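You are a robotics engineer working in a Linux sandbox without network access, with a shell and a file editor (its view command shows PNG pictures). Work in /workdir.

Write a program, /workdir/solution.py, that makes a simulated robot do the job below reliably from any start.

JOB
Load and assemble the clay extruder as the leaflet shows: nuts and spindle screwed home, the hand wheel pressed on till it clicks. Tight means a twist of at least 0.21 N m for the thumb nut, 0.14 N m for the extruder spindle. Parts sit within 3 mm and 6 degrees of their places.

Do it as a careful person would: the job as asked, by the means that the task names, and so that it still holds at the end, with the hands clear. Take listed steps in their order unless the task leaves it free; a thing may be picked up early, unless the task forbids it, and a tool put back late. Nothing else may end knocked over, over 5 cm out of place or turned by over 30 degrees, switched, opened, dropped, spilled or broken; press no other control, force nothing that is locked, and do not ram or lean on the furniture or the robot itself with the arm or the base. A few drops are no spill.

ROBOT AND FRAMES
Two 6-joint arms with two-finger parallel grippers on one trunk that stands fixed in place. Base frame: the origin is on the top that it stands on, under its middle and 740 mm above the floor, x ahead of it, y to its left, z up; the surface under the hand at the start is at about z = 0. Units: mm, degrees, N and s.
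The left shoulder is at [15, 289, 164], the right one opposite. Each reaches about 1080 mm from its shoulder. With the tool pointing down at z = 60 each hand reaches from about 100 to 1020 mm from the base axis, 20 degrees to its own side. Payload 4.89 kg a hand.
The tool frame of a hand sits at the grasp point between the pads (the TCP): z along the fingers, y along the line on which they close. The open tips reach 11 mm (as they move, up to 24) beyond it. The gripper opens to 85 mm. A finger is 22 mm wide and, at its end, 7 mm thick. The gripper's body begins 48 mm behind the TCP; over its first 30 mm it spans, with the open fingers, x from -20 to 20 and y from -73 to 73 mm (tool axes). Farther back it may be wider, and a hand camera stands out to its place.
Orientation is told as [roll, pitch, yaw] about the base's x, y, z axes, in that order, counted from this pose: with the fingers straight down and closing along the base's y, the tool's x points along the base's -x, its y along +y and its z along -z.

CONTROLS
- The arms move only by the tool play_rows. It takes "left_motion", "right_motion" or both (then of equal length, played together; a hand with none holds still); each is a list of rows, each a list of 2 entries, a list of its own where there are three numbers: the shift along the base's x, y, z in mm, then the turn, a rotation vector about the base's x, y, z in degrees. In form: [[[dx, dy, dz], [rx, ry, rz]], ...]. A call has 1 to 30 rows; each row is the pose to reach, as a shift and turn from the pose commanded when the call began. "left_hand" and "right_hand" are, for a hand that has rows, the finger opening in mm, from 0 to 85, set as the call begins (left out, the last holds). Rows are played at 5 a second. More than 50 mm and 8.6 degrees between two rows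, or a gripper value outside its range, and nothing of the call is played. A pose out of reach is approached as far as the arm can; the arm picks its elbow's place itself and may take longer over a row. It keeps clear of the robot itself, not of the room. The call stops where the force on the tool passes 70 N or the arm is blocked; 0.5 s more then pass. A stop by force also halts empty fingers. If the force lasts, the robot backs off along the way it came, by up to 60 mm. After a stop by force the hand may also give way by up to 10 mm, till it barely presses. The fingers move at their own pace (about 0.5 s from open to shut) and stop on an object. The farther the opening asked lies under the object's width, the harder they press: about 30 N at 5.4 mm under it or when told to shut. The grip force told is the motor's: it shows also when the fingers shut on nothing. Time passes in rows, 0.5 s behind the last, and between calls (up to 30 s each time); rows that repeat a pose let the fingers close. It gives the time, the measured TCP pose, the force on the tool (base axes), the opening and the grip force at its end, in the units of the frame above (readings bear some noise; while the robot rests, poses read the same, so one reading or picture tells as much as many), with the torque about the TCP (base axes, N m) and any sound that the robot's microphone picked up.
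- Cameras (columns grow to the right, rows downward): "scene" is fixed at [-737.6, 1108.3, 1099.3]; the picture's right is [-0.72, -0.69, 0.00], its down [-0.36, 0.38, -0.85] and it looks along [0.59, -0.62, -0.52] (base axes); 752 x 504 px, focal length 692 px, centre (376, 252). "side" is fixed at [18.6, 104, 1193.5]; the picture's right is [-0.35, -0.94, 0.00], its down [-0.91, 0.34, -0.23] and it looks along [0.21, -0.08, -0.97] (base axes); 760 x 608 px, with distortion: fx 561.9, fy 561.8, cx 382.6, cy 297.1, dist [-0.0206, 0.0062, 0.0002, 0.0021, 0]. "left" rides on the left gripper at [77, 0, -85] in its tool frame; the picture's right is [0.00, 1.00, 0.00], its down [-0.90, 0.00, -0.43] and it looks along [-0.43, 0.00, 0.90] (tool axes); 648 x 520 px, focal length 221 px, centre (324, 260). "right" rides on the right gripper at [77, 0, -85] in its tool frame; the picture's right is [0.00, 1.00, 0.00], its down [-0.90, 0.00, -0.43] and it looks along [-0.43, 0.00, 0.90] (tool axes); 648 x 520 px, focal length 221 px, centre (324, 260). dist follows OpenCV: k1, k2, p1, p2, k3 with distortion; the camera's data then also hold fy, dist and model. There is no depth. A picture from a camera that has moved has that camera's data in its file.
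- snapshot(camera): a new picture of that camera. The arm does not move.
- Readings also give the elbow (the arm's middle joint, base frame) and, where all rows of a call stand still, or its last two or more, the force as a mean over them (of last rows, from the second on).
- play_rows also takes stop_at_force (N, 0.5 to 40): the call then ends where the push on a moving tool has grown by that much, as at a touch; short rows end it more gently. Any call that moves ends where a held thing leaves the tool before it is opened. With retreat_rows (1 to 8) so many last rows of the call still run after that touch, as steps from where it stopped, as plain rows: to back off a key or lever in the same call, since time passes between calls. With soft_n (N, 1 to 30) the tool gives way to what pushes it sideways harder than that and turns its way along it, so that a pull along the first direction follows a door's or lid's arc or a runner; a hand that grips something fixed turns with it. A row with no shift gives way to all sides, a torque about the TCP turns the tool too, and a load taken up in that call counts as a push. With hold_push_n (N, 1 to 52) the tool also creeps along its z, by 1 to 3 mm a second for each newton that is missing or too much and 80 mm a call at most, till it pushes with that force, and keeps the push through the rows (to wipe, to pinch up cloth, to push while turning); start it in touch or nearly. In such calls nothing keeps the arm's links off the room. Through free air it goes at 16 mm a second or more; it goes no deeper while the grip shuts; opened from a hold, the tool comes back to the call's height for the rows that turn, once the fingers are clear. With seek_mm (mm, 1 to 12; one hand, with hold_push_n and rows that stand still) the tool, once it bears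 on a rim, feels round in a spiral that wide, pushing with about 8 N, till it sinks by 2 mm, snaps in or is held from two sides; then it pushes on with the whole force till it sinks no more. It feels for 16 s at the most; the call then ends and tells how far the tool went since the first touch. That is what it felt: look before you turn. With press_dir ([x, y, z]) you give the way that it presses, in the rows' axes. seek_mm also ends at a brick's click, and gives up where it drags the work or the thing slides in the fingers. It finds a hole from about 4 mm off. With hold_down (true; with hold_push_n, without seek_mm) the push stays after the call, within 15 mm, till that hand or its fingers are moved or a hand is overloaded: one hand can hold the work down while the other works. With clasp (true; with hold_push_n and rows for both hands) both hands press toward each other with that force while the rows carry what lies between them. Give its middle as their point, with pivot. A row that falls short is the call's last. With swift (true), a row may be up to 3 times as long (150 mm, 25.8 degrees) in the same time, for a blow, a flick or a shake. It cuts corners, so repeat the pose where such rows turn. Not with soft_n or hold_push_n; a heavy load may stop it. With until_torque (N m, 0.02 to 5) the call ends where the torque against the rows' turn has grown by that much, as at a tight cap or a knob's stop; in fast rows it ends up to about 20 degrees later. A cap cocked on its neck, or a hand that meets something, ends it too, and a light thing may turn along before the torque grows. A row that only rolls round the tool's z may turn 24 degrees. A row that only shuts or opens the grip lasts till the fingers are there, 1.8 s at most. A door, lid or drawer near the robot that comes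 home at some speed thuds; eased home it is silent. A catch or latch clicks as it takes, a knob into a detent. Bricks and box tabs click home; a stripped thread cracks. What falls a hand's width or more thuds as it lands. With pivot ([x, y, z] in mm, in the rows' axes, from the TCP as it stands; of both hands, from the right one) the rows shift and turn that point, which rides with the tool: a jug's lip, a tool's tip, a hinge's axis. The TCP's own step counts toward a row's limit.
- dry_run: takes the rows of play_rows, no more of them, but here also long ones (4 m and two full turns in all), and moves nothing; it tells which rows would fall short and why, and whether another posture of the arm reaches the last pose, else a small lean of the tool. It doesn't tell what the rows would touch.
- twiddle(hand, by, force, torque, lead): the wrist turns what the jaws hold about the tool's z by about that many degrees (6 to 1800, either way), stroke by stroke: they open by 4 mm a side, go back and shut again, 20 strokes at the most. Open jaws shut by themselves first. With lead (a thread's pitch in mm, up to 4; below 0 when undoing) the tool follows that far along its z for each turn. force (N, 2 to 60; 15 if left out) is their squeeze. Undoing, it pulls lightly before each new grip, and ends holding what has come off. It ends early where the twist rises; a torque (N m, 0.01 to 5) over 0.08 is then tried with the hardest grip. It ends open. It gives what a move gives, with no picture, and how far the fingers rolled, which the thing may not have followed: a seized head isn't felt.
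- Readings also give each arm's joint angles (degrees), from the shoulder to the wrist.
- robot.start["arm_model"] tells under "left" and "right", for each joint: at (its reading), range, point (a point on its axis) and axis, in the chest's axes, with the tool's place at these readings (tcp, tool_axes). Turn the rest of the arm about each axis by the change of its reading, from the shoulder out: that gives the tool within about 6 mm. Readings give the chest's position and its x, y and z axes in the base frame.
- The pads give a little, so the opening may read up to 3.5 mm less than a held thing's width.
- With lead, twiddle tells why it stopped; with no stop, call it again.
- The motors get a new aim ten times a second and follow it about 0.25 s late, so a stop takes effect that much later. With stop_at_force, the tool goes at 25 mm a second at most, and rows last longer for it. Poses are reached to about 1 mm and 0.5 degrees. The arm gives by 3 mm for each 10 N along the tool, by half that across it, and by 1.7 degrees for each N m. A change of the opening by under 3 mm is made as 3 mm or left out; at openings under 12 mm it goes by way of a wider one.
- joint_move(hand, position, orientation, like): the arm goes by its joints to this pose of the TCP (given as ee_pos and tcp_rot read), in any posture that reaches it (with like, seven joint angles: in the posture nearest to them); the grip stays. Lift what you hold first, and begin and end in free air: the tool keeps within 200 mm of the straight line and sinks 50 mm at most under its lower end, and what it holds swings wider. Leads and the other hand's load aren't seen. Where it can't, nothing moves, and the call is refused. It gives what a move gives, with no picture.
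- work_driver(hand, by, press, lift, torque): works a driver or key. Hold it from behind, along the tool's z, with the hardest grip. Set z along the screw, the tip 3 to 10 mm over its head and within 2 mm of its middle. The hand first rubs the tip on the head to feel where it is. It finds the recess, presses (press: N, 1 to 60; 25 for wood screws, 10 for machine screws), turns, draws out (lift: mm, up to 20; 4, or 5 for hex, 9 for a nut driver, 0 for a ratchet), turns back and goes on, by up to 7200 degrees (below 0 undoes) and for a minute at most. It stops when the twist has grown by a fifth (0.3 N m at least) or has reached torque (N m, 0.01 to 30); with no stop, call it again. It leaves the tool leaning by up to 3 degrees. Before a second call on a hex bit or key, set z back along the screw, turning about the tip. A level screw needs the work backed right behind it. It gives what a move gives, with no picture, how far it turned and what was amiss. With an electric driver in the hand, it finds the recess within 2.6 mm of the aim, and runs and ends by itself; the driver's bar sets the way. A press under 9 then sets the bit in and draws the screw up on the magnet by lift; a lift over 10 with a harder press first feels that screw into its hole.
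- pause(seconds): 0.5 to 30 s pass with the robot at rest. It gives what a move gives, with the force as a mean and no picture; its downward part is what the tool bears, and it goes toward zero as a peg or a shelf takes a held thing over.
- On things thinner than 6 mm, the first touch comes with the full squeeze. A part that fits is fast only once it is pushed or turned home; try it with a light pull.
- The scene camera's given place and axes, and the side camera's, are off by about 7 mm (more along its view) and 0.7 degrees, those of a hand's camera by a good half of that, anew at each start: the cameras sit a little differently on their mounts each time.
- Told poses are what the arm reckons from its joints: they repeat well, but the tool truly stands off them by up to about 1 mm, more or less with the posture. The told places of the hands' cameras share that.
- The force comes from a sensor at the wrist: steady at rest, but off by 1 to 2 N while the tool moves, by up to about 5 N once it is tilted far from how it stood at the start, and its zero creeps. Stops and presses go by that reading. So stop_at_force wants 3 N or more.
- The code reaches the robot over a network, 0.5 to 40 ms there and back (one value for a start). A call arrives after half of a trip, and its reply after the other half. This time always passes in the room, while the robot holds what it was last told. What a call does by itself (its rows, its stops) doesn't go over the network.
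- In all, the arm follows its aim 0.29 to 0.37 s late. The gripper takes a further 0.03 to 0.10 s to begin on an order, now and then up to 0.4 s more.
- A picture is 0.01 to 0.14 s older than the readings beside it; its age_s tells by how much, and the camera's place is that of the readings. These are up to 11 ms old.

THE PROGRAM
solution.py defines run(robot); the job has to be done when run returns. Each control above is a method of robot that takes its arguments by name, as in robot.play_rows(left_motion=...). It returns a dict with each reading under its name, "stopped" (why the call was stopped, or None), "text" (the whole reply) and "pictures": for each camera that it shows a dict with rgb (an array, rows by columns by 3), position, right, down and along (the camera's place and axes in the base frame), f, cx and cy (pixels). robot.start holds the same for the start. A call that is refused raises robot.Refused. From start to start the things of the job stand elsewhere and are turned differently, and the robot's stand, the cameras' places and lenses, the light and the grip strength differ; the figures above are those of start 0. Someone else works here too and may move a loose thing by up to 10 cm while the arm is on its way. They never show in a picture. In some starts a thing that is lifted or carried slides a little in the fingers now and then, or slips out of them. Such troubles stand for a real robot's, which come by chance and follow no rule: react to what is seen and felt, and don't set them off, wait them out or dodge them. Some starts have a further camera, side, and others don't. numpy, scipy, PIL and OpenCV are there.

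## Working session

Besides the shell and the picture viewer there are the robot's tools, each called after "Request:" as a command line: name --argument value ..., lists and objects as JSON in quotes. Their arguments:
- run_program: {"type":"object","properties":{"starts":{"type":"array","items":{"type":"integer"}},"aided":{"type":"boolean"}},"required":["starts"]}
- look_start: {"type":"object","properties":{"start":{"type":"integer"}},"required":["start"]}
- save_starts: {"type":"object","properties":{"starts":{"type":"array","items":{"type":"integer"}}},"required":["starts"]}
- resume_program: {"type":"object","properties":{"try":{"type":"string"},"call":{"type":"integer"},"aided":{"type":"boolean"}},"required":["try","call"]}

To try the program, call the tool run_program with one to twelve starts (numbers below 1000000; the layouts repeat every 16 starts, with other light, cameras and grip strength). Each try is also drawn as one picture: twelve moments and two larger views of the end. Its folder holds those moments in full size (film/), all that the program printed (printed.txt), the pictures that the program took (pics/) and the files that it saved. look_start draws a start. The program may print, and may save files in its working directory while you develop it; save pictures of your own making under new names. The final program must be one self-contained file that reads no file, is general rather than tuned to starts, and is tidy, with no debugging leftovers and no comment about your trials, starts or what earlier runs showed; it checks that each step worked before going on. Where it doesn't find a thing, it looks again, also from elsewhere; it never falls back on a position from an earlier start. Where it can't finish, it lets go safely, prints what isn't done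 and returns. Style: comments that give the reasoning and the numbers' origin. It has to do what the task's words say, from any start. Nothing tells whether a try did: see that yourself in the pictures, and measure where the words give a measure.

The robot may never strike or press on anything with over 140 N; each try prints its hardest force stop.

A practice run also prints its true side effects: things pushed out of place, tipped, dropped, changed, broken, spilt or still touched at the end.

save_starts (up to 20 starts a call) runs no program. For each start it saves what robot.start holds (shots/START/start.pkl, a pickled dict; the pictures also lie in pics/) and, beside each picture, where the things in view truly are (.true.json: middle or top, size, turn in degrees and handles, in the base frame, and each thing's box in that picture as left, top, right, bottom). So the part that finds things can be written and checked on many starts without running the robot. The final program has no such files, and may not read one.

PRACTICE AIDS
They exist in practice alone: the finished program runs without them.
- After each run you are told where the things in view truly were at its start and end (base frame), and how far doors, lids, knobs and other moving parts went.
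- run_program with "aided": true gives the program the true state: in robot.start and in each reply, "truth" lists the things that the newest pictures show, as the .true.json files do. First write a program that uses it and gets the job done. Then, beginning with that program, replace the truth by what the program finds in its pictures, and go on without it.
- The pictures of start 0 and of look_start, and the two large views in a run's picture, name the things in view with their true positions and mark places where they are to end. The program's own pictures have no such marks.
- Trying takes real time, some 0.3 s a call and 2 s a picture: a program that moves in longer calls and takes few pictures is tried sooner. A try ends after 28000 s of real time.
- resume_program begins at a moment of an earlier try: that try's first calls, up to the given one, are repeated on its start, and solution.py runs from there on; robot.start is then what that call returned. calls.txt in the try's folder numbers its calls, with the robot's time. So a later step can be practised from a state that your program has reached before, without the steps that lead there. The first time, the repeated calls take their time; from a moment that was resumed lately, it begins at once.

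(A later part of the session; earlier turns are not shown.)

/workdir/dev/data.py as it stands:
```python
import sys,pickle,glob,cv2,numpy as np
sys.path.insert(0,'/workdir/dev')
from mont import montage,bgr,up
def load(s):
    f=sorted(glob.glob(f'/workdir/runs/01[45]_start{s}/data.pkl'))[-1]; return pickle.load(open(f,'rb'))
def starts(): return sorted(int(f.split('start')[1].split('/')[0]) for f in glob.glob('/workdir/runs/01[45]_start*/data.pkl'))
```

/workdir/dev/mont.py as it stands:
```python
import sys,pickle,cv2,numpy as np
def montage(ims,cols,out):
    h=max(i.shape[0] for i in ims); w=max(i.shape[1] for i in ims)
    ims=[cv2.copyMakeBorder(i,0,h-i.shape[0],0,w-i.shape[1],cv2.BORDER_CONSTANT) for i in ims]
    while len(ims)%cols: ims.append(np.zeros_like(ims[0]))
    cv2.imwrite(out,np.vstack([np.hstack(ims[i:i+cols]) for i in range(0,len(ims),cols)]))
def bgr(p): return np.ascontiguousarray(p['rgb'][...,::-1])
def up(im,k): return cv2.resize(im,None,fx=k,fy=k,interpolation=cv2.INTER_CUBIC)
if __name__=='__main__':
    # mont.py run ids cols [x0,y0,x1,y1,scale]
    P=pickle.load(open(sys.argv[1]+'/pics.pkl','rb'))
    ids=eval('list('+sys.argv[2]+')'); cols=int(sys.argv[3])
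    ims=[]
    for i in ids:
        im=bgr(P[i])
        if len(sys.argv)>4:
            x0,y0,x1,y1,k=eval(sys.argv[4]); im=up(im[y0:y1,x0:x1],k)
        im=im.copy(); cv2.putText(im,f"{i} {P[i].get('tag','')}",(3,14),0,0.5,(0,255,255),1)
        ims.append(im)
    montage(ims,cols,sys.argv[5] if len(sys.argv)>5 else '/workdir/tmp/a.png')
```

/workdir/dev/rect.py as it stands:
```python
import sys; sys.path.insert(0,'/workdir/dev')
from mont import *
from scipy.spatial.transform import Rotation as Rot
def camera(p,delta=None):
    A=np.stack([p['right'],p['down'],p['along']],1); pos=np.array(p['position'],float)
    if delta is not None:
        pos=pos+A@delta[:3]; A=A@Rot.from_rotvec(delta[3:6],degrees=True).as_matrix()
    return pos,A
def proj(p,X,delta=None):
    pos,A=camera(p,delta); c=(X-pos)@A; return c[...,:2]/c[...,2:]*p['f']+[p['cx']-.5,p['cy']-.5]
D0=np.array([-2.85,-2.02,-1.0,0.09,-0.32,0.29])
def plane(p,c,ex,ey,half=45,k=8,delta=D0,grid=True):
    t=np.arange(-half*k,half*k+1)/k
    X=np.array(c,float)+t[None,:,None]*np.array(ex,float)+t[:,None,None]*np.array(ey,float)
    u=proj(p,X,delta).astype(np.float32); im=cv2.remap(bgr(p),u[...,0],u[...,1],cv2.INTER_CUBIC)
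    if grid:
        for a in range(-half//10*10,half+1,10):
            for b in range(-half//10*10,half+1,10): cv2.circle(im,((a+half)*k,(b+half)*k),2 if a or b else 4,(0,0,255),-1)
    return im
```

Request:
run_program --starts '[18,19,21,22,23,24,25,26,28,29,30,31]' --aided true

```text
start 18: the program ran to its end; ended at 213 s after 197 calls; force stops 0; side effects: none; picture: runs/015_start18/film.png
truly, at the start (base frame, mm): star die middle [109.0, -1.0, 6.0], turned -77.0 degrees; extruder barrel middle [142.0, 205.0, 37.0], turned 4.0 degrees; pink clay billet middle [241.0, 166.0, 11.0], turned -44.0 degrees; yellow clay billet middle [430.0, 23.0, 11.0], turned -30.0 degrees; extruder piston middle [203.0, 71.0, 10.0], turned -42.0 degrees; extruder yoke middle [344.0, -229.0, 5.0], turned 170.0 degrees; thumb nut middle [222.0, -2.0, 8.0], turned -99.0 degrees; thumb nut middle [256.0, -122.0, 8.0], turned 146.0 degrees; extruder spindle middle [483.0, -265.0, 11.0], turned -94.0 degrees; hand wheel middle [486.0, -79.0, 10.0], turned -90.0 degrees; leaflet middle [573.0, 331.0, 133.0], turned -81.0 degrees; blue clay billet middle [335.0, 340.0, 11.0], turned -90.0 degrees
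truly, at the end (base frame, mm): star die middle [109.0, -1.0, 6.0], turned -77.0 degrees; extruder barrel middle [142.0, 205.0, 37.0], turned 4.0 degrees; pink clay billet middle [241.0, 166.0, 11.0], turned -44.0 degrees; yellow clay billet middle [430.0, 23.0, 11.0], turned -30.0 degrees; extruder piston middle [203.0, 71.0, 10.0], turned -42.0 degrees; extruder yoke middle [344.0, -229.0, 5.0], turned 170.0 degrees; thumb nut middle [222.0, -2.0, 8.0], turned -99.0 degrees; thumb nut middle [256.0, -122.0, 8.0], turned 146.0 degrees; extruder spindle middle [483.0, -265.0, 11.0], turned -94.0 degrees; hand wheel middle [486.0, -79.0, 10.0], turned -90.0 degrees; ribbon die middle [235.0, 235.0, 6.0], turned -90.0 degrees; blue clay billet middle [335.0, 340.0, 11.0], turned -90.0 degrees; leaflet middle [573.0, 331.0, 133.0], turned -81.0 degrees; spindle rest middle [295.0, -320.0, 12.0], turned -90.0 degrees

start 19: the program ran to its end; ended at 216 s after 216 calls; force stops 0; side effects: none; picture: runs/015_start19/film.png
truly, at the start (base frame, mm): star die middle [305.0, 232.0, 6.0], turned 70.0 degrees; extruder barrel middle [31.0, 144.0, 37.0], turned 110.0 degrees; pink clay billet middle [196.0, 208.0, 11.0], turned 90.0 degrees; yellow clay billet middle [326.0, 70.0, 11.0], turned -114.0 degrees; extruder piston middle [95.0, 13.0, 10.0], turned 117.0 degrees; extruder yoke middle [379.0, -112.0, 5.0], turned -145.0 degrees; thumb nut middle [353.0, -414.0, 8.0], turned 16.0 degrees; thumb nut middle [195.0, -111.0, 8.0], turned 73.0 degrees; extruder spindle middle [106.0, -196.0, 11.0], turned -157.0 degrees; hand wheel middle [263.0, -256.0, 10.0], turned -93.0 degrees; leaflet middle [498.0, 286.0, 133.0], turned -96.0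 degrees
truly, at the end (base frame, mm): star die middle [305.0, 232.0, 6.0], turned 70.0 degrees; extruder barrel middle [31.0, 144.0, 37.0], turned 110.0 degrees; pink clay billet middle [196.0, 208.0, 11.0], turned 90.0 degrees; yellow clay billet middle [326.0, 70.0, 11.0], turned -114.0 degrees; extruder piston middle [95.0, 13.0, 10.0], turned 117.0 degrees; extruder yoke middle [379.0, -112.0, 5.0], turned -145.0 degrees; thumb nut middle [353.0, -414.0, 8.0], turned 16.0 degrees; thumb nut middle [195.0, -111.0, 8.0], turned 73.0 degrees; extruder spindle middle [106.0, -196.0, 11.0], turned -157.0 degrees; hand wheel middle [263.0, -256.0, 10.0], turned -93.0 degrees; ribbon die middle [135.0, 235.0, 6.0], turned -90.0 degrees; blue clay billet middle [235.0, 340.0, 11.0], turned -90.0 degrees; leaflet middle [498.0, 286.0, 133.0], turned -96.0 degrees; spindle rest middle [195.0, -320.0, 12.0], turned -90.0 degrees

start 21: the program ran to its end; ended at 222 s after 199 calls; force stops 0; side effects: none; picture: runs/015_start21/film.png
truly, at the start (base frame, mm): star die middle [94.0, -61.0, 6.0], turned 50.0 degrees; extruder barrel middle [289.0, 207.0, 37.0], turned -134.0 degrees; pink clay billet middle [368.0, -2.0, 11.0], turned 40.0 degrees; yellow clay billet middle [149.0, 218.0, 11.0], turned 93.0 degrees; extruder piston middle [130.0, 53.0, 10.0], turned -71.0 degrees; extruder yoke middle [461.0, -206.0, 5.0], turned 178.0 degrees; thumb nut middle [234.0, -101.0, 8.0], turned -159.0 degrees; thumb nut middle [439.0, 64.0, 8.0], turned 9.0 degrees; extruder spindle middle [303.0, -126.0, 11.0], turned -127.0 degrees; hand wheel middle [143.0, -167.0, 10.0], turned -142.0 degrees; leaflet middle [510.0, 418.0, 133.0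], turned -92.0 degrees
truly, at the end (base frame, mm): star die middle [94.0, -61.0, 6.0], turned 50.0 degrees; extruder barrel middle [289.0, 207.0, 37.0], turned -134.0 degrees; pink clay billet middle [368.0, -2.0, 11.0], turned 40.0 degrees; yellow clay billet middle [149.0, 218.0, 11.0], turned 93.0 degrees; extruder piston middle [130.0, 53.0, 10.0], turned -71.0 degrees; extruder yoke middle [461.0, -206.0, 5.0], turned 178.0 degrees; thumb nut middle [234.0, -101.0, 8.0], turned -159.0 degrees; thumb nut middle [439.0, 64.0, 8.0], turned 9.0 degrees; extruder spindle middle [303.0, -126.0, 11.0], turned -127.0 degrees; hand wheel middle [143.0, -167.0, 10.0], turned -142.0 degrees; ribbon die middle [185.0, 285.0, 6.0], turned -90.0 degrees; blue clay billet middle [285.0, 390.0, 11.0], turned -90.0 degrees; leaflet middle [510.0, 418.0, 133.0], turned -92.0 degrees; spindle rest middle [245.0, -270.0, 12.0], turned -90.0 degrees

start 22: the program ran to its end; ended at 229 s after 202 calls; force stops 0; side effects: none; picture: runs/015_start22/film.png
truly, at the start (base frame, mm): star die middle [398.0, 174.0, 6.0], turned -119.0 degrees; extruder barrel middle [307.0, 300.0, 37.0], turned 75.0 degrees; pink clay billet middle [106.0, 111.0, 11.0], turned -105.0 degrees; yellow clay billet middle [389.0, 268.0, 11.0], turned 170.0 degrees; extruder piston middle [242.0, 221.0, 10.0], turned -45.0 degrees; extruder yoke middle [352.0, -136.0, 5.0], turned 156.0 degrees; thumb nut middle [226.0, 146.0, 8.0], turned -19.0 degrees; thumb nut middle [161.0, 45.0, 8.0], turned 142.0 degrees; extruder spindle middle [211.0, -150.0, 11.0], turned -162.0 degrees; hand wheel middle [484.0, -38.0, 10.0], turned -175.0 degrees; leaflet middle [596.0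, 356.0, 133.0], turned -97.0 degrees; blue clay billet middle [335.0, 440.0, 11.0], turned -90.0 degrees
truly, at the end (base frame, mm): star die middle [398.0, 174.0, 6.0], turned -119.0 degrees; extruder barrel middle [307.0, 300.0, 37.0], turned 75.0 degrees; pink clay billet middle [106.0, 111.0, 11.0], turned -105.0 degrees; yellow clay billet middle [389.0, 268.0, 11.0], turned 170.0 degrees; extruder piston middle [242.0, 221.0, 10.0], turned -45.0 degrees; extruder yoke middle [352.0, -136.0, 5.0], turned 156.0 degrees; thumb nut middle [226.0, 146.0, 8.0], turned -19.0 degrees; thumb nut middle [161.0, 45.0, 8.0], turned 142.0 degrees; extruder spindle middle [211.0, -150.0, 11.0], turned -162.0 degrees; hand wheel middle [484.0, -38.0, 10.0], turned -175.0 degrees; ribbon die middle [235.0, 335.0, 6.0], turned -90.0 degrees; blue clay billet middle [335.0, 440.0, 11.0], turned -90.0 degrees; leaflet middle [596.0, 356.0, 133.0], turned -97.0 degrees; spindle rest middle [295.0, -220.0, 12.0], turned -90.0 degrees

start 23: the program ran to its end; ended at 198 s after 230 calls; force stops 0; side effects: none; picture: runs/015_start23/film.png
truly, at the start (base frame, mm): star die middle [129.0, 34.0, 6.0], turned -66.0 degrees; extruder barrel middle [349.0, 209.0, 37.0], turned -77.0 degrees; pink clay billet middle [166.0, 200.0, 11.0], turned -73.0 degrees; yellow clay billet middle [382.0, -140.0, 11.0], turned -164.0 degrees; extruder piston middle [559.0, -206.0, 10.0], turned -46.0 degrees; extruder yoke middle [493.0, -56.0, 5.0], turned -13.0 degrees; thumb nut middle [207.0, 84.0, 8.0], turned 55.0 degrees; thumb nut middle [209.0, -3.0, 8.0], turned -146.0 degrees; extruder spindle middle [188.0, -234.0, 11.0], turned -117.0 degrees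; hand wheel middle [208.0, -80.0, 10.0], turned 8.0 degrees; leaflet middle [593.0, 276.0, 133.0], turned -86.0 degrees; spindle rest middle [295.0, -320.0, 12.0], turned -90.0 degrees; blue clay billet middle [335.0, 340.0, 11.0], turned -90.0 degrees
truly, at the end (base frame, mm): star die middle [129.0, 34.0, 6.0], turned -66.0 degrees; extruder barrel middle [349.0, 209.0, 37.0], turned -77.0 degrees; pink clay billet middle [166.0, 200.0, 11.0], turned -73.0 degrees; yellow clay billet middle [382.0, -140.0, 11.0], turned -164.0 degrees; extruder piston middle [559.0, -206.0, 10.0], turned -46.0 degrees; extruder yoke middle [493.0, -56.0, 5.0], turned -13.0 degrees; thumb nut middle [207.0, 84.0, 8.0], turned 55.0 degrees; thumb nut middle [209.0, -3.0, 8.0], turned -146.0 degrees; extruder spindle middle [188.0, -234.0, 11.0], turned -117.0 degrees; hand wheel middle [208.0, -80.0, 10.0], turned 8.0 degrees; ribbon die middle [235.0, 235.0, 6.0], turned -90.0 degrees; blue clay billet middle [335.0, 340.0, 11.0], turned -90.0 degrees; leaflet middle [593.0, 276.0, 133.0], turned -86.0 degrees; spindle rest middle [295.0, -320.0, 12.0], turned -90.0 degrees

start 24: the program ran to its end; ended at 217 s after 217 calls; force stops 0; side effects: none; picture: runs/015_start24/film.png
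truly, at the start (base frame, mm): star die middle [116.0, 228.0, 6.0], turned 55.0 degrees; extruder barrel middle [395.0, 171.0, 37.0], turned 107.0 degrees; pink clay billet middle [379.0, 82.0, 11.0], turned -138.0 degrees; yellow clay billet middle [132.0, 3.0, 11.0], turned 95.0 degrees; extruder piston middle [277.0, -141.0, 10.0], turned 171.0 degrees; extruder yoke middle [403.0, -182.0, 5.0], turned -105.0 degrees; thumb nut middle [172.0, 125.0, 8.0], turned 85.0 degrees; thumb nut middle [291.0, -237.0, 8.0], turned 65.0 degrees; extruder spindle middle [196.0, -134.0, 11.0], turned 177.0 degrees; hand wheel middle [402.0, -59.0, 10.0], turned -106.0 degrees; leaflet middle [563.0, 283.0, 133.0], turned -90.0 degrees; blue clay billet middle [285.0, 340.0, 11.0], turned -90.0 degrees
truly, at the end (base frame, mm): star die middle [116.0, 228.0, 6.0], turned 55.0 degrees; extruder barrel middle [395.0, 171.0, 37.0], turned 107.0 degrees; pink clay billet middle [379.0, 82.0, 11.0], turned -138.0 degrees; yellow clay billet middle [132.0, 3.0, 11.0], turned 95.0 degrees; extruder piston middle [277.0, -141.0, 10.0], turned 171.0 degrees; extruder yoke middle [403.0, -182.0, 5.0], turned -105.0 degrees; thumb nut middle [172.0, 125.0, 8.0], turned 85.0 degrees; thumb nut middle [291.0, -237.0, 8.0], turned 65.0 degrees; extruder spindle middle [196.0, -134.0, 11.0], turned 177.0 degrees; hand wheel middle [402.0, -59.0, 10.0], turned -106.0 degrees; ribbon die middle [185.0, 235.0, 6.0], turned -90.0 degrees; blue clay billet middle [285.0, 340.0, 11.0], turned -90.0 degrees; leaflet middle [563.0, 283.0, 133.0], turned -90.0 degrees; spindle rest middle [245.0, -320.0, 12.0], turned -90.0 degrees

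start 25: the program ran to its end; ended at 210 s after 197 calls; force stops 0; side effects: none; picture: runs/015_start25/film.png
truly, at the start (base frame, mm): star die middle [431.0, 27.0, 6.0], turned 40.0 degrees; extruder barrel middle [429.0, 126.0, 37.0], turned 69.0 degrees; pink clay billet middle [148.0, 124.0, 11.0], turned 52.0 degrees; yellow clay billet middle [414.0, 384.0, 11.0], turned 37.0 degrees; extruder piston middle [220.0, 90.0, 10.0], turned -114.0 degrees; extruder yoke middle [158.0, 16.0, 5.0], turned 98.0 degrees; thumb nut middle [116.0, -117.0, 8.0], turned 139.0 degrees; thumb nut middle [406.0, -76.0, 8.0], turned -35.0 degrees; extruder spindle middle [384.0, -274.0, 11.0], turned -27.0 degrees; hand wheel middle [328.0, -37.0, 10.0], turned -149.0 degrees; leaflet middle [566.0, 404.0, 133.0], turned -94.0 degrees; blue clay billet middle [335.0, 440.0, 11.0], turned -90.0 degrees; ribbon die middle [235.0, 335.0, 6.0], turned -90.0 degrees; spindle rest middle [295.0, -220.0, 12.0], turned -90.0 degrees
truly, at the end (base frame, mm): star die middle [431.0, 27.0, 6.0], turned 40.0 degrees; extruder barrel middle [429.0, 126.0, 37.0], turned 69.0 degrees; pink clay billet middle [148.0, 124.0, 11.0], turned 52.0 degrees; yellow clay billet middle [414.0, 384.0, 11.0], turned 37.0 degrees; extruder piston middle [220.0, 90.0, 10.0], turned -114.0 degrees; extruder yoke middle [158.0, 16.0, 5.0], turned 98.0 degrees; thumb nut middle [116.0, -117.0, 8.0], turned 139.0 degrees; thumb nut middle [406.0, -76.0, 8.0], turned -35.0 degrees; extruder spindle middle [384.0, -274.0, 11.0], turned -27.0 degrees; hand wheel middle [328.0, -37.0, 10.0], turned -149.0 degrees; blue clay billet middle [335.0, 440.0, 11.0], turned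 -90.0 degrees; leaflet middle [566.0, 404.0, 133.0], turned -94.0 degrees; ribbon die middle [235.0, 335.0, 6.0], turned -90.0 degrees; spindle rest middle [295.0, -220.0, 12.0], turned -90.0 degrees

start 26: the program ran to its end; ended at 209 s after 213 calls; force stops 0; side effects: none; picture: runs/015_start26/film.png
truly, at the start (base frame, mm): star die middle [184.0, -117.0, 6.0], turned 108.0 degrees; extruder barrel middle [158.0, 351.0, 37.0], turned -40.0 degrees; pink clay billet middle [319.0, 156.0, 11.0], turned -138.0 degrees; yellow clay billet middle [389.0, 222.0, 11.0], turned 163.0 degrees; extruder piston middle [249.0, -184.0, 10.0], turned -61.0 degrees; extruder yoke middle [366.0, -285.0, 5.0], turned -77.0 degrees; thumb nut middle [290.0, -258.0, 8.0], turned -18.0 degrees; thumb nut middle [253.0, -67.0, 8.0], turned -118.0 degrees; extruder spindle middle [503.0, -171.0, 11.0], turned -150.0 degrees; hand wheel middle [356.0, -139.0, 10.0], turned 31.0 degrees; leaflet middle [555.0, 217.0, 133.0], turned -95.0 degrees; spindle rest middle [295.0, -320.0, 12.0], turned -90.0 degrees
truly, at the end (base frame, mm): star die middle [184.0, -117.0, 6.0], turned 108.0 degrees; extruder barrel middle [158.0, 351.0, 37.0], turned -40.0 degrees; pink clay billet middle [319.0, 156.0, 11.0], turned -138.0 degrees; yellow clay billet middle [389.0, 222.0, 11.0], turned 163.0 degrees; extruder piston middle [249.0, -184.0, 10.0], turned -61.0 degrees; extruder yoke middle [366.0, -285.0, 5.0], turned -77.0 degrees; thumb nut middle [290.0, -258.0, 8.0], turned -18.0 degrees; thumb nut middle [253.0, -67.0, 8.0], turned -118.0 degrees; extruder spindle middle [503.0, -171.0, 11.0], turned -150.0 degrees; hand wheel middle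 [356.0, -139.0, 10.0], turned 31.0 degrees; ribbon die middle [235.0, 235.0, 6.0], turned -90.0 degrees; blue clay billet middle [335.0, 340.0, 11.0], turned -90.0 degrees; spindle rest middle [295.0, -320.0, 12.0], turned -90.0 degrees; leaflet middle [555.0, 217.0, 133.0], turned -95.0 degrees

start 28: the program ran to its end; ended at 235 s after 200 calls; force stops 0; side effects: none; picture: runs/015_start28/film.png
truly, at the start (base frame, mm): star die middle [412.0, 265.0, 6.0], turned 113.0 degrees; extruder barrel middle [308.0, 321.0, 37.0], turned 55.0 degrees; pink clay billet middle [226.0, 130.0, 11.0], turned 180.0 degrees; yellow clay billet middle [450.0, 103.0, 11.0], turned -83.0 degrees; extruder piston middle [317.0, -308.0, 10.0], turned 21.0 degrees; extruder yoke middle [287.0, -27.0, 5.0], turned -162.0 degrees; thumb nut middle [449.0, -80.0, 8.0], turned 169.0 degrees; thumb nut middle [271.0, -137.0, 8.0], turned -109.0 degrees; extruder spindle middle [224.0, -298.0, 11.0], turned 163.0 degrees; hand wheel middle [203.0, 58.0, 10.0], turned 51.0 degrees; leaflet middle [582.0, 413.0, 133.0], turned -86.0 degrees; spindle rest middle [295.0, -220.0, 12.0], turned -90.0 degrees
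truly, at the end (base frame, mm): star die middle [412.0, 265.0, 6.0], turned 113.0 degrees; extruder barrel middle [308.0, 321.0, 37.0], turned 55.0 degrees; pink clay billet middle [226.0, 130.0, 11.0], turned 180.0 degrees; yellow clay billet middle [450.0, 103.0, 11.0], turned -83.0 degrees; extruder piston middle [317.0, -308.0, 10.0], turned 21.0 degrees; extruder yoke middle [287.0, -27.0, 5.0], turned -162.0 degrees; thumb nut middle [449.0, -80.0, 8.0], turned 169.0 degrees; thumb nut middle [271.0, -137.0, 8.0], turned -109.0 degrees; extruder spindle middle [224.0, -298.0, 11.0], turned 163.0 degrees; hand wheel middle [203.0, 58.0, 10.0], turned 51.0 degrees; ribbon die middle [235.0, 335.0, 6.0], turned -90.0 degrees; blue clay billet middle [335.0, 440.0, 11.0], turned -90.0 degrees; leaflet middle [582.0, 413.0, 133.0], turned -86.0 degrees; spindle rest middle [295.0, -220.0, 12.0], turned -90.0 degrees

start 29: the program ran to its end; ended at 210 s after 216 calls; force stops 0; side effects: none; picture: runs/015_start29/film.png
truly, at the start (base frame, mm): star die middle [187.0, 70.0, 6.0], turned 53.0 degrees; extruder barrel middle [385.0, 148.0, 37.0], turned 134.0 degrees; pink clay billet middle [168.0, 234.0, 11.0], turned 9.0 degrees; yellow clay billet middle [274.0, 171.0, 11.0], turned -94.0 degrees; extruder piston middle [145.0, -85.0, 10.0], turned 74.0 degrees; extruder yoke middle [283.0, -207.0, 5.0], turned -88.0 degrees; thumb nut middle [431.0, -256.0, 8.0], turned 3.0 degrees; thumb nut middle [186.0, -7.0, 8.0], turned 121.0 degrees; extruder spindle middle [528.0, -156.0, 11.0], turned 40.0 degrees; hand wheel middle [54.0, -173.0, 10.0], turned 89.0 degrees; leaflet middle [542.0, 204.0, 133.0], turned -91.0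 degrees; blue clay billet middle [335.0, 340.0, 11.0], turned -90.0 degrees
truly, at the end (base frame, mm): star die middle [187.0, 70.0, 6.0], turned 53.0 degrees; extruder barrel middle [385.0, 148.0, 37.0], turned 134.0 degrees; pink clay billet middle [168.0, 234.0, 11.0], turned 9.0 degrees; yellow clay billet middle [274.0, 171.0, 11.0], turned -94.0 degrees; extruder piston middle [145.0, -85.0, 10.0], turned 74.0 degrees; extruder yoke middle [283.0, -207.0, 5.0], turned -88.0 degrees; thumb nut middle [431.0, -256.0, 8.0], turned 3.0 degrees; thumb nut middle [186.0, -7.0, 8.0], turned 121.0 degrees; extruder spindle middle [528.0, -156.0, 11.0], turned 40.0 degrees; hand wheel middle [54.0, -173.0, 10.0], turned 89.0 degrees; ribbon die middle [235.0, 235.0, 6.0], turned -90.0 degrees; blue clay billet middle [335.0, 340.0, 11.0], turned -90.0 degrees; leaflet middle [542.0, 204.0, 133.0], turned -91.0 degrees; spindle rest middle [295.0, -320.0, 12.0], turned -90.0 degrees

start 30: the program ran to its end; ended at 200 s after 229 calls; force stops 0; side effects: none; picture: runs/015_start30/film.png
truly, at the start (base frame, mm): star die middle [202.0, 62.0, 6.0], turned 168.0 degrees; extruder barrel middle [379.0, 69.0, 37.0], turned -103.0 degrees; pink clay billet middle [281.0, 349.0, 11.0], turned -64.0 degrees; yellow clay billet middle [134.0, 197.0, 11.0], turned -178.0 degrees; extruder piston middle [398.0, -298.0, 10.0], turned -105.0 degrees; extruder yoke middle [489.0, -36.0, 5.0], turned -130.0 degrees; thumb nut middle [354.0, -185.0, 8.0], turned -16.0 degrees; thumb nut middle [323.0, -250.0, 8.0], turned -39.0 degrees; extruder spindle middle [269.0, -168.0, 11.0], turned 16.0 degrees; hand wheel middle [185.0, -44.0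, 10.0], turned 113.0 degrees; leaflet middle [608.0, 278.0, 133.0], turned -95.0 degrees; spindle rest middle [295.0, -370.0, 12.0], turned -90.0 degrees; blue clay billet middle [335.0, 290.0, 11.0], turned -90.0 degrees
truly, at the end (base frame, mm): star die middle [202.0, 62.0, 6.0], turned 168.0 degrees; extruder barrel middle [379.0, 69.0, 37.0], turned -103.0 degrees; pink clay billet middle [281.0, 349.0, 11.0], turned -64.0 degrees; yellow clay billet middle [134.0, 197.0, 11.0], turned -178.0 degrees; extruder piston middle [398.0, -298.0, 10.0], turned -105.0 degrees; extruder yoke middle [489.0, -36.0, 5.0], turned -130.0 degrees; thumb nut middle [354.0, -185.0, 8.0], turned -16.0 degrees; thumb nut middle [323.0, -250.0, 8.0], turned -39.0 degrees; extruder spindle middle [269.0, -168.0, 11.0], turned 16.0 degrees; hand wheel middle [185.0, -44.0, 10.0], turned 113.0 degrees; blue clay billet middle [335.0, 290.0, 11.0], turned -90.0 degrees; ribbon die middle [235.0, 185.0, 6.0], turned -90.0 degrees; leaflet middle [608.0, 278.0, 133.0], turned -95.0 degrees; spindle rest middle [295.0, -370.0, 12.0], turned -90.0 degrees

start 31: the program ran to its end; ended at 199 s after 199 calls; force stops 0; side effects: none; picture: runs/015_start31/film.png
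truly, at the start (base frame, mm): star die middle [59.0, 75.0, 6.0], turned 171.0 degrees; extruder barrel middle [247.0, 97.0, 37.0], turned 97.0 degrees; pink clay billet middle [282.0, 183.0, 11.0], turned 172.0 degrees; yellow clay billet middle [390.0, -14.0, 11.0], turned -87.0 degrees; extruder piston middle [227.0, -273.0, 10.0], turned 153.0 degrees; extruder yoke middle [525.0, -175.0, 5.0], turned -163.0 degrees; thumb nut middle [264.0, -157.0, 8.0], turned -130.0 degrees; thumb nut middle [338.0, -178.0, 8.0], turned -9.0 degrees; extruder spindle middle [328.0, -110.0, 13.0], turned -83.0 degrees; hand wheel middle [427.0, -80.0, 10.0], turned -171.0 degrees; leaflet middle [449.0, 288.0, 133.0], turned -89.0 degrees
truly, at the end (base frame, mm): star die middle [59.0, 75.0, 6.0], turned 171.0 degrees; extruder barrel middle [247.0, 97.0, 37.0], turned 97.0 degrees; pink clay billet middle [282.0, 183.0, 11.0], turned 172.0 degrees; yellow clay billet middle [390.0, -14.0, 11.0], turned -87.0 degrees; extruder piston middle [227.0, -273.0, 10.0], turned 153.0 degrees; extruder yoke middle [525.0, -175.0, 5.0], turned -163.0 degrees; thumb nut middle [264.0, -157.0, 8.0], turned -130.0 degrees; thumb nut middle [338.0, -178.0, 8.0], turned -9.0 degrees; extruder spindle middle [328.0, -110.0, 13.0], turned -83.0 degrees; hand wheel middle [427.0, -80.0, 10.0], turned -171.0 degrees; ribbon die middle [185.0, 185.0, 6.0], turned -90.0 degrees; blue clay billet middle [285.0, 290.0, 11.0], turned -90.0 degrees; leaflet middle [449.0, 288.0, 133.0], turned -89.0 degrees; spindle rest middle [245.0, -370.0, 12.0], turned -90.0 degrees
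```

```bash
cd /workdir; python3 - <<'E'
import sys; sys.path.insert(0,'dev')
from data import *
from rect import proj,camera
xs=np.arange(-120,700,2.); ys=np.arange(-640,640,2.)
outs=[];outs2=[]
for s in (27,19,22,31):
    D=load(s); St=[]
    X=np.stack(list(np.meshgrid(xs,ys,indexing='ij'))+[np.full((len(xs),len(ys)),12.)],-1)
    for p in D['pics']:
        if p['tag'] not in('survey','stand'): continue
        pos,A=camera(p); c=(X-pos)@A; u=proj(p,X).astype(np.float32)
        ok=(c[...,2]>50)&(u[...,0]>2)&(u[...,0]<645)&(u[...,1]>2)&(u[...,1]<278)&(np.hypot(*(X-pos)[...,:2].transpose(2,0,1))<1.3*pos[2])
        im=np.log(cv2.remap(bgr(p),u[...,0],u[...,1],cv2.INTER_LINEAR).astype(np.float32)+8)
        im-=np.median(im[ok],axis=0); im[~ok]=np.nan; St.append(im)
    St=np.array(St); M=np.nan_to_num(np.nanmedian(St,0))
    outs.append(np.clip(np.exp(M)*120,0,255).astype(np.uint8))
    C=np.nan_to_num(np.nanmedian(St-St.mean(-1,keepdims=True),0))
    outs2.append(np.clip(128+C*600,0,255).astype(np.uint8))
montage([outs[0],outs2[0],outs[1],outs2[1],outs[2],outs2[2]],2,'tmp/a.png')
E
```

```text
<stdin>:15: RuntimeWarning: All-NaN slice encountered
<stdin>:17: RuntimeWarning: All-NaN slice encountered
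```

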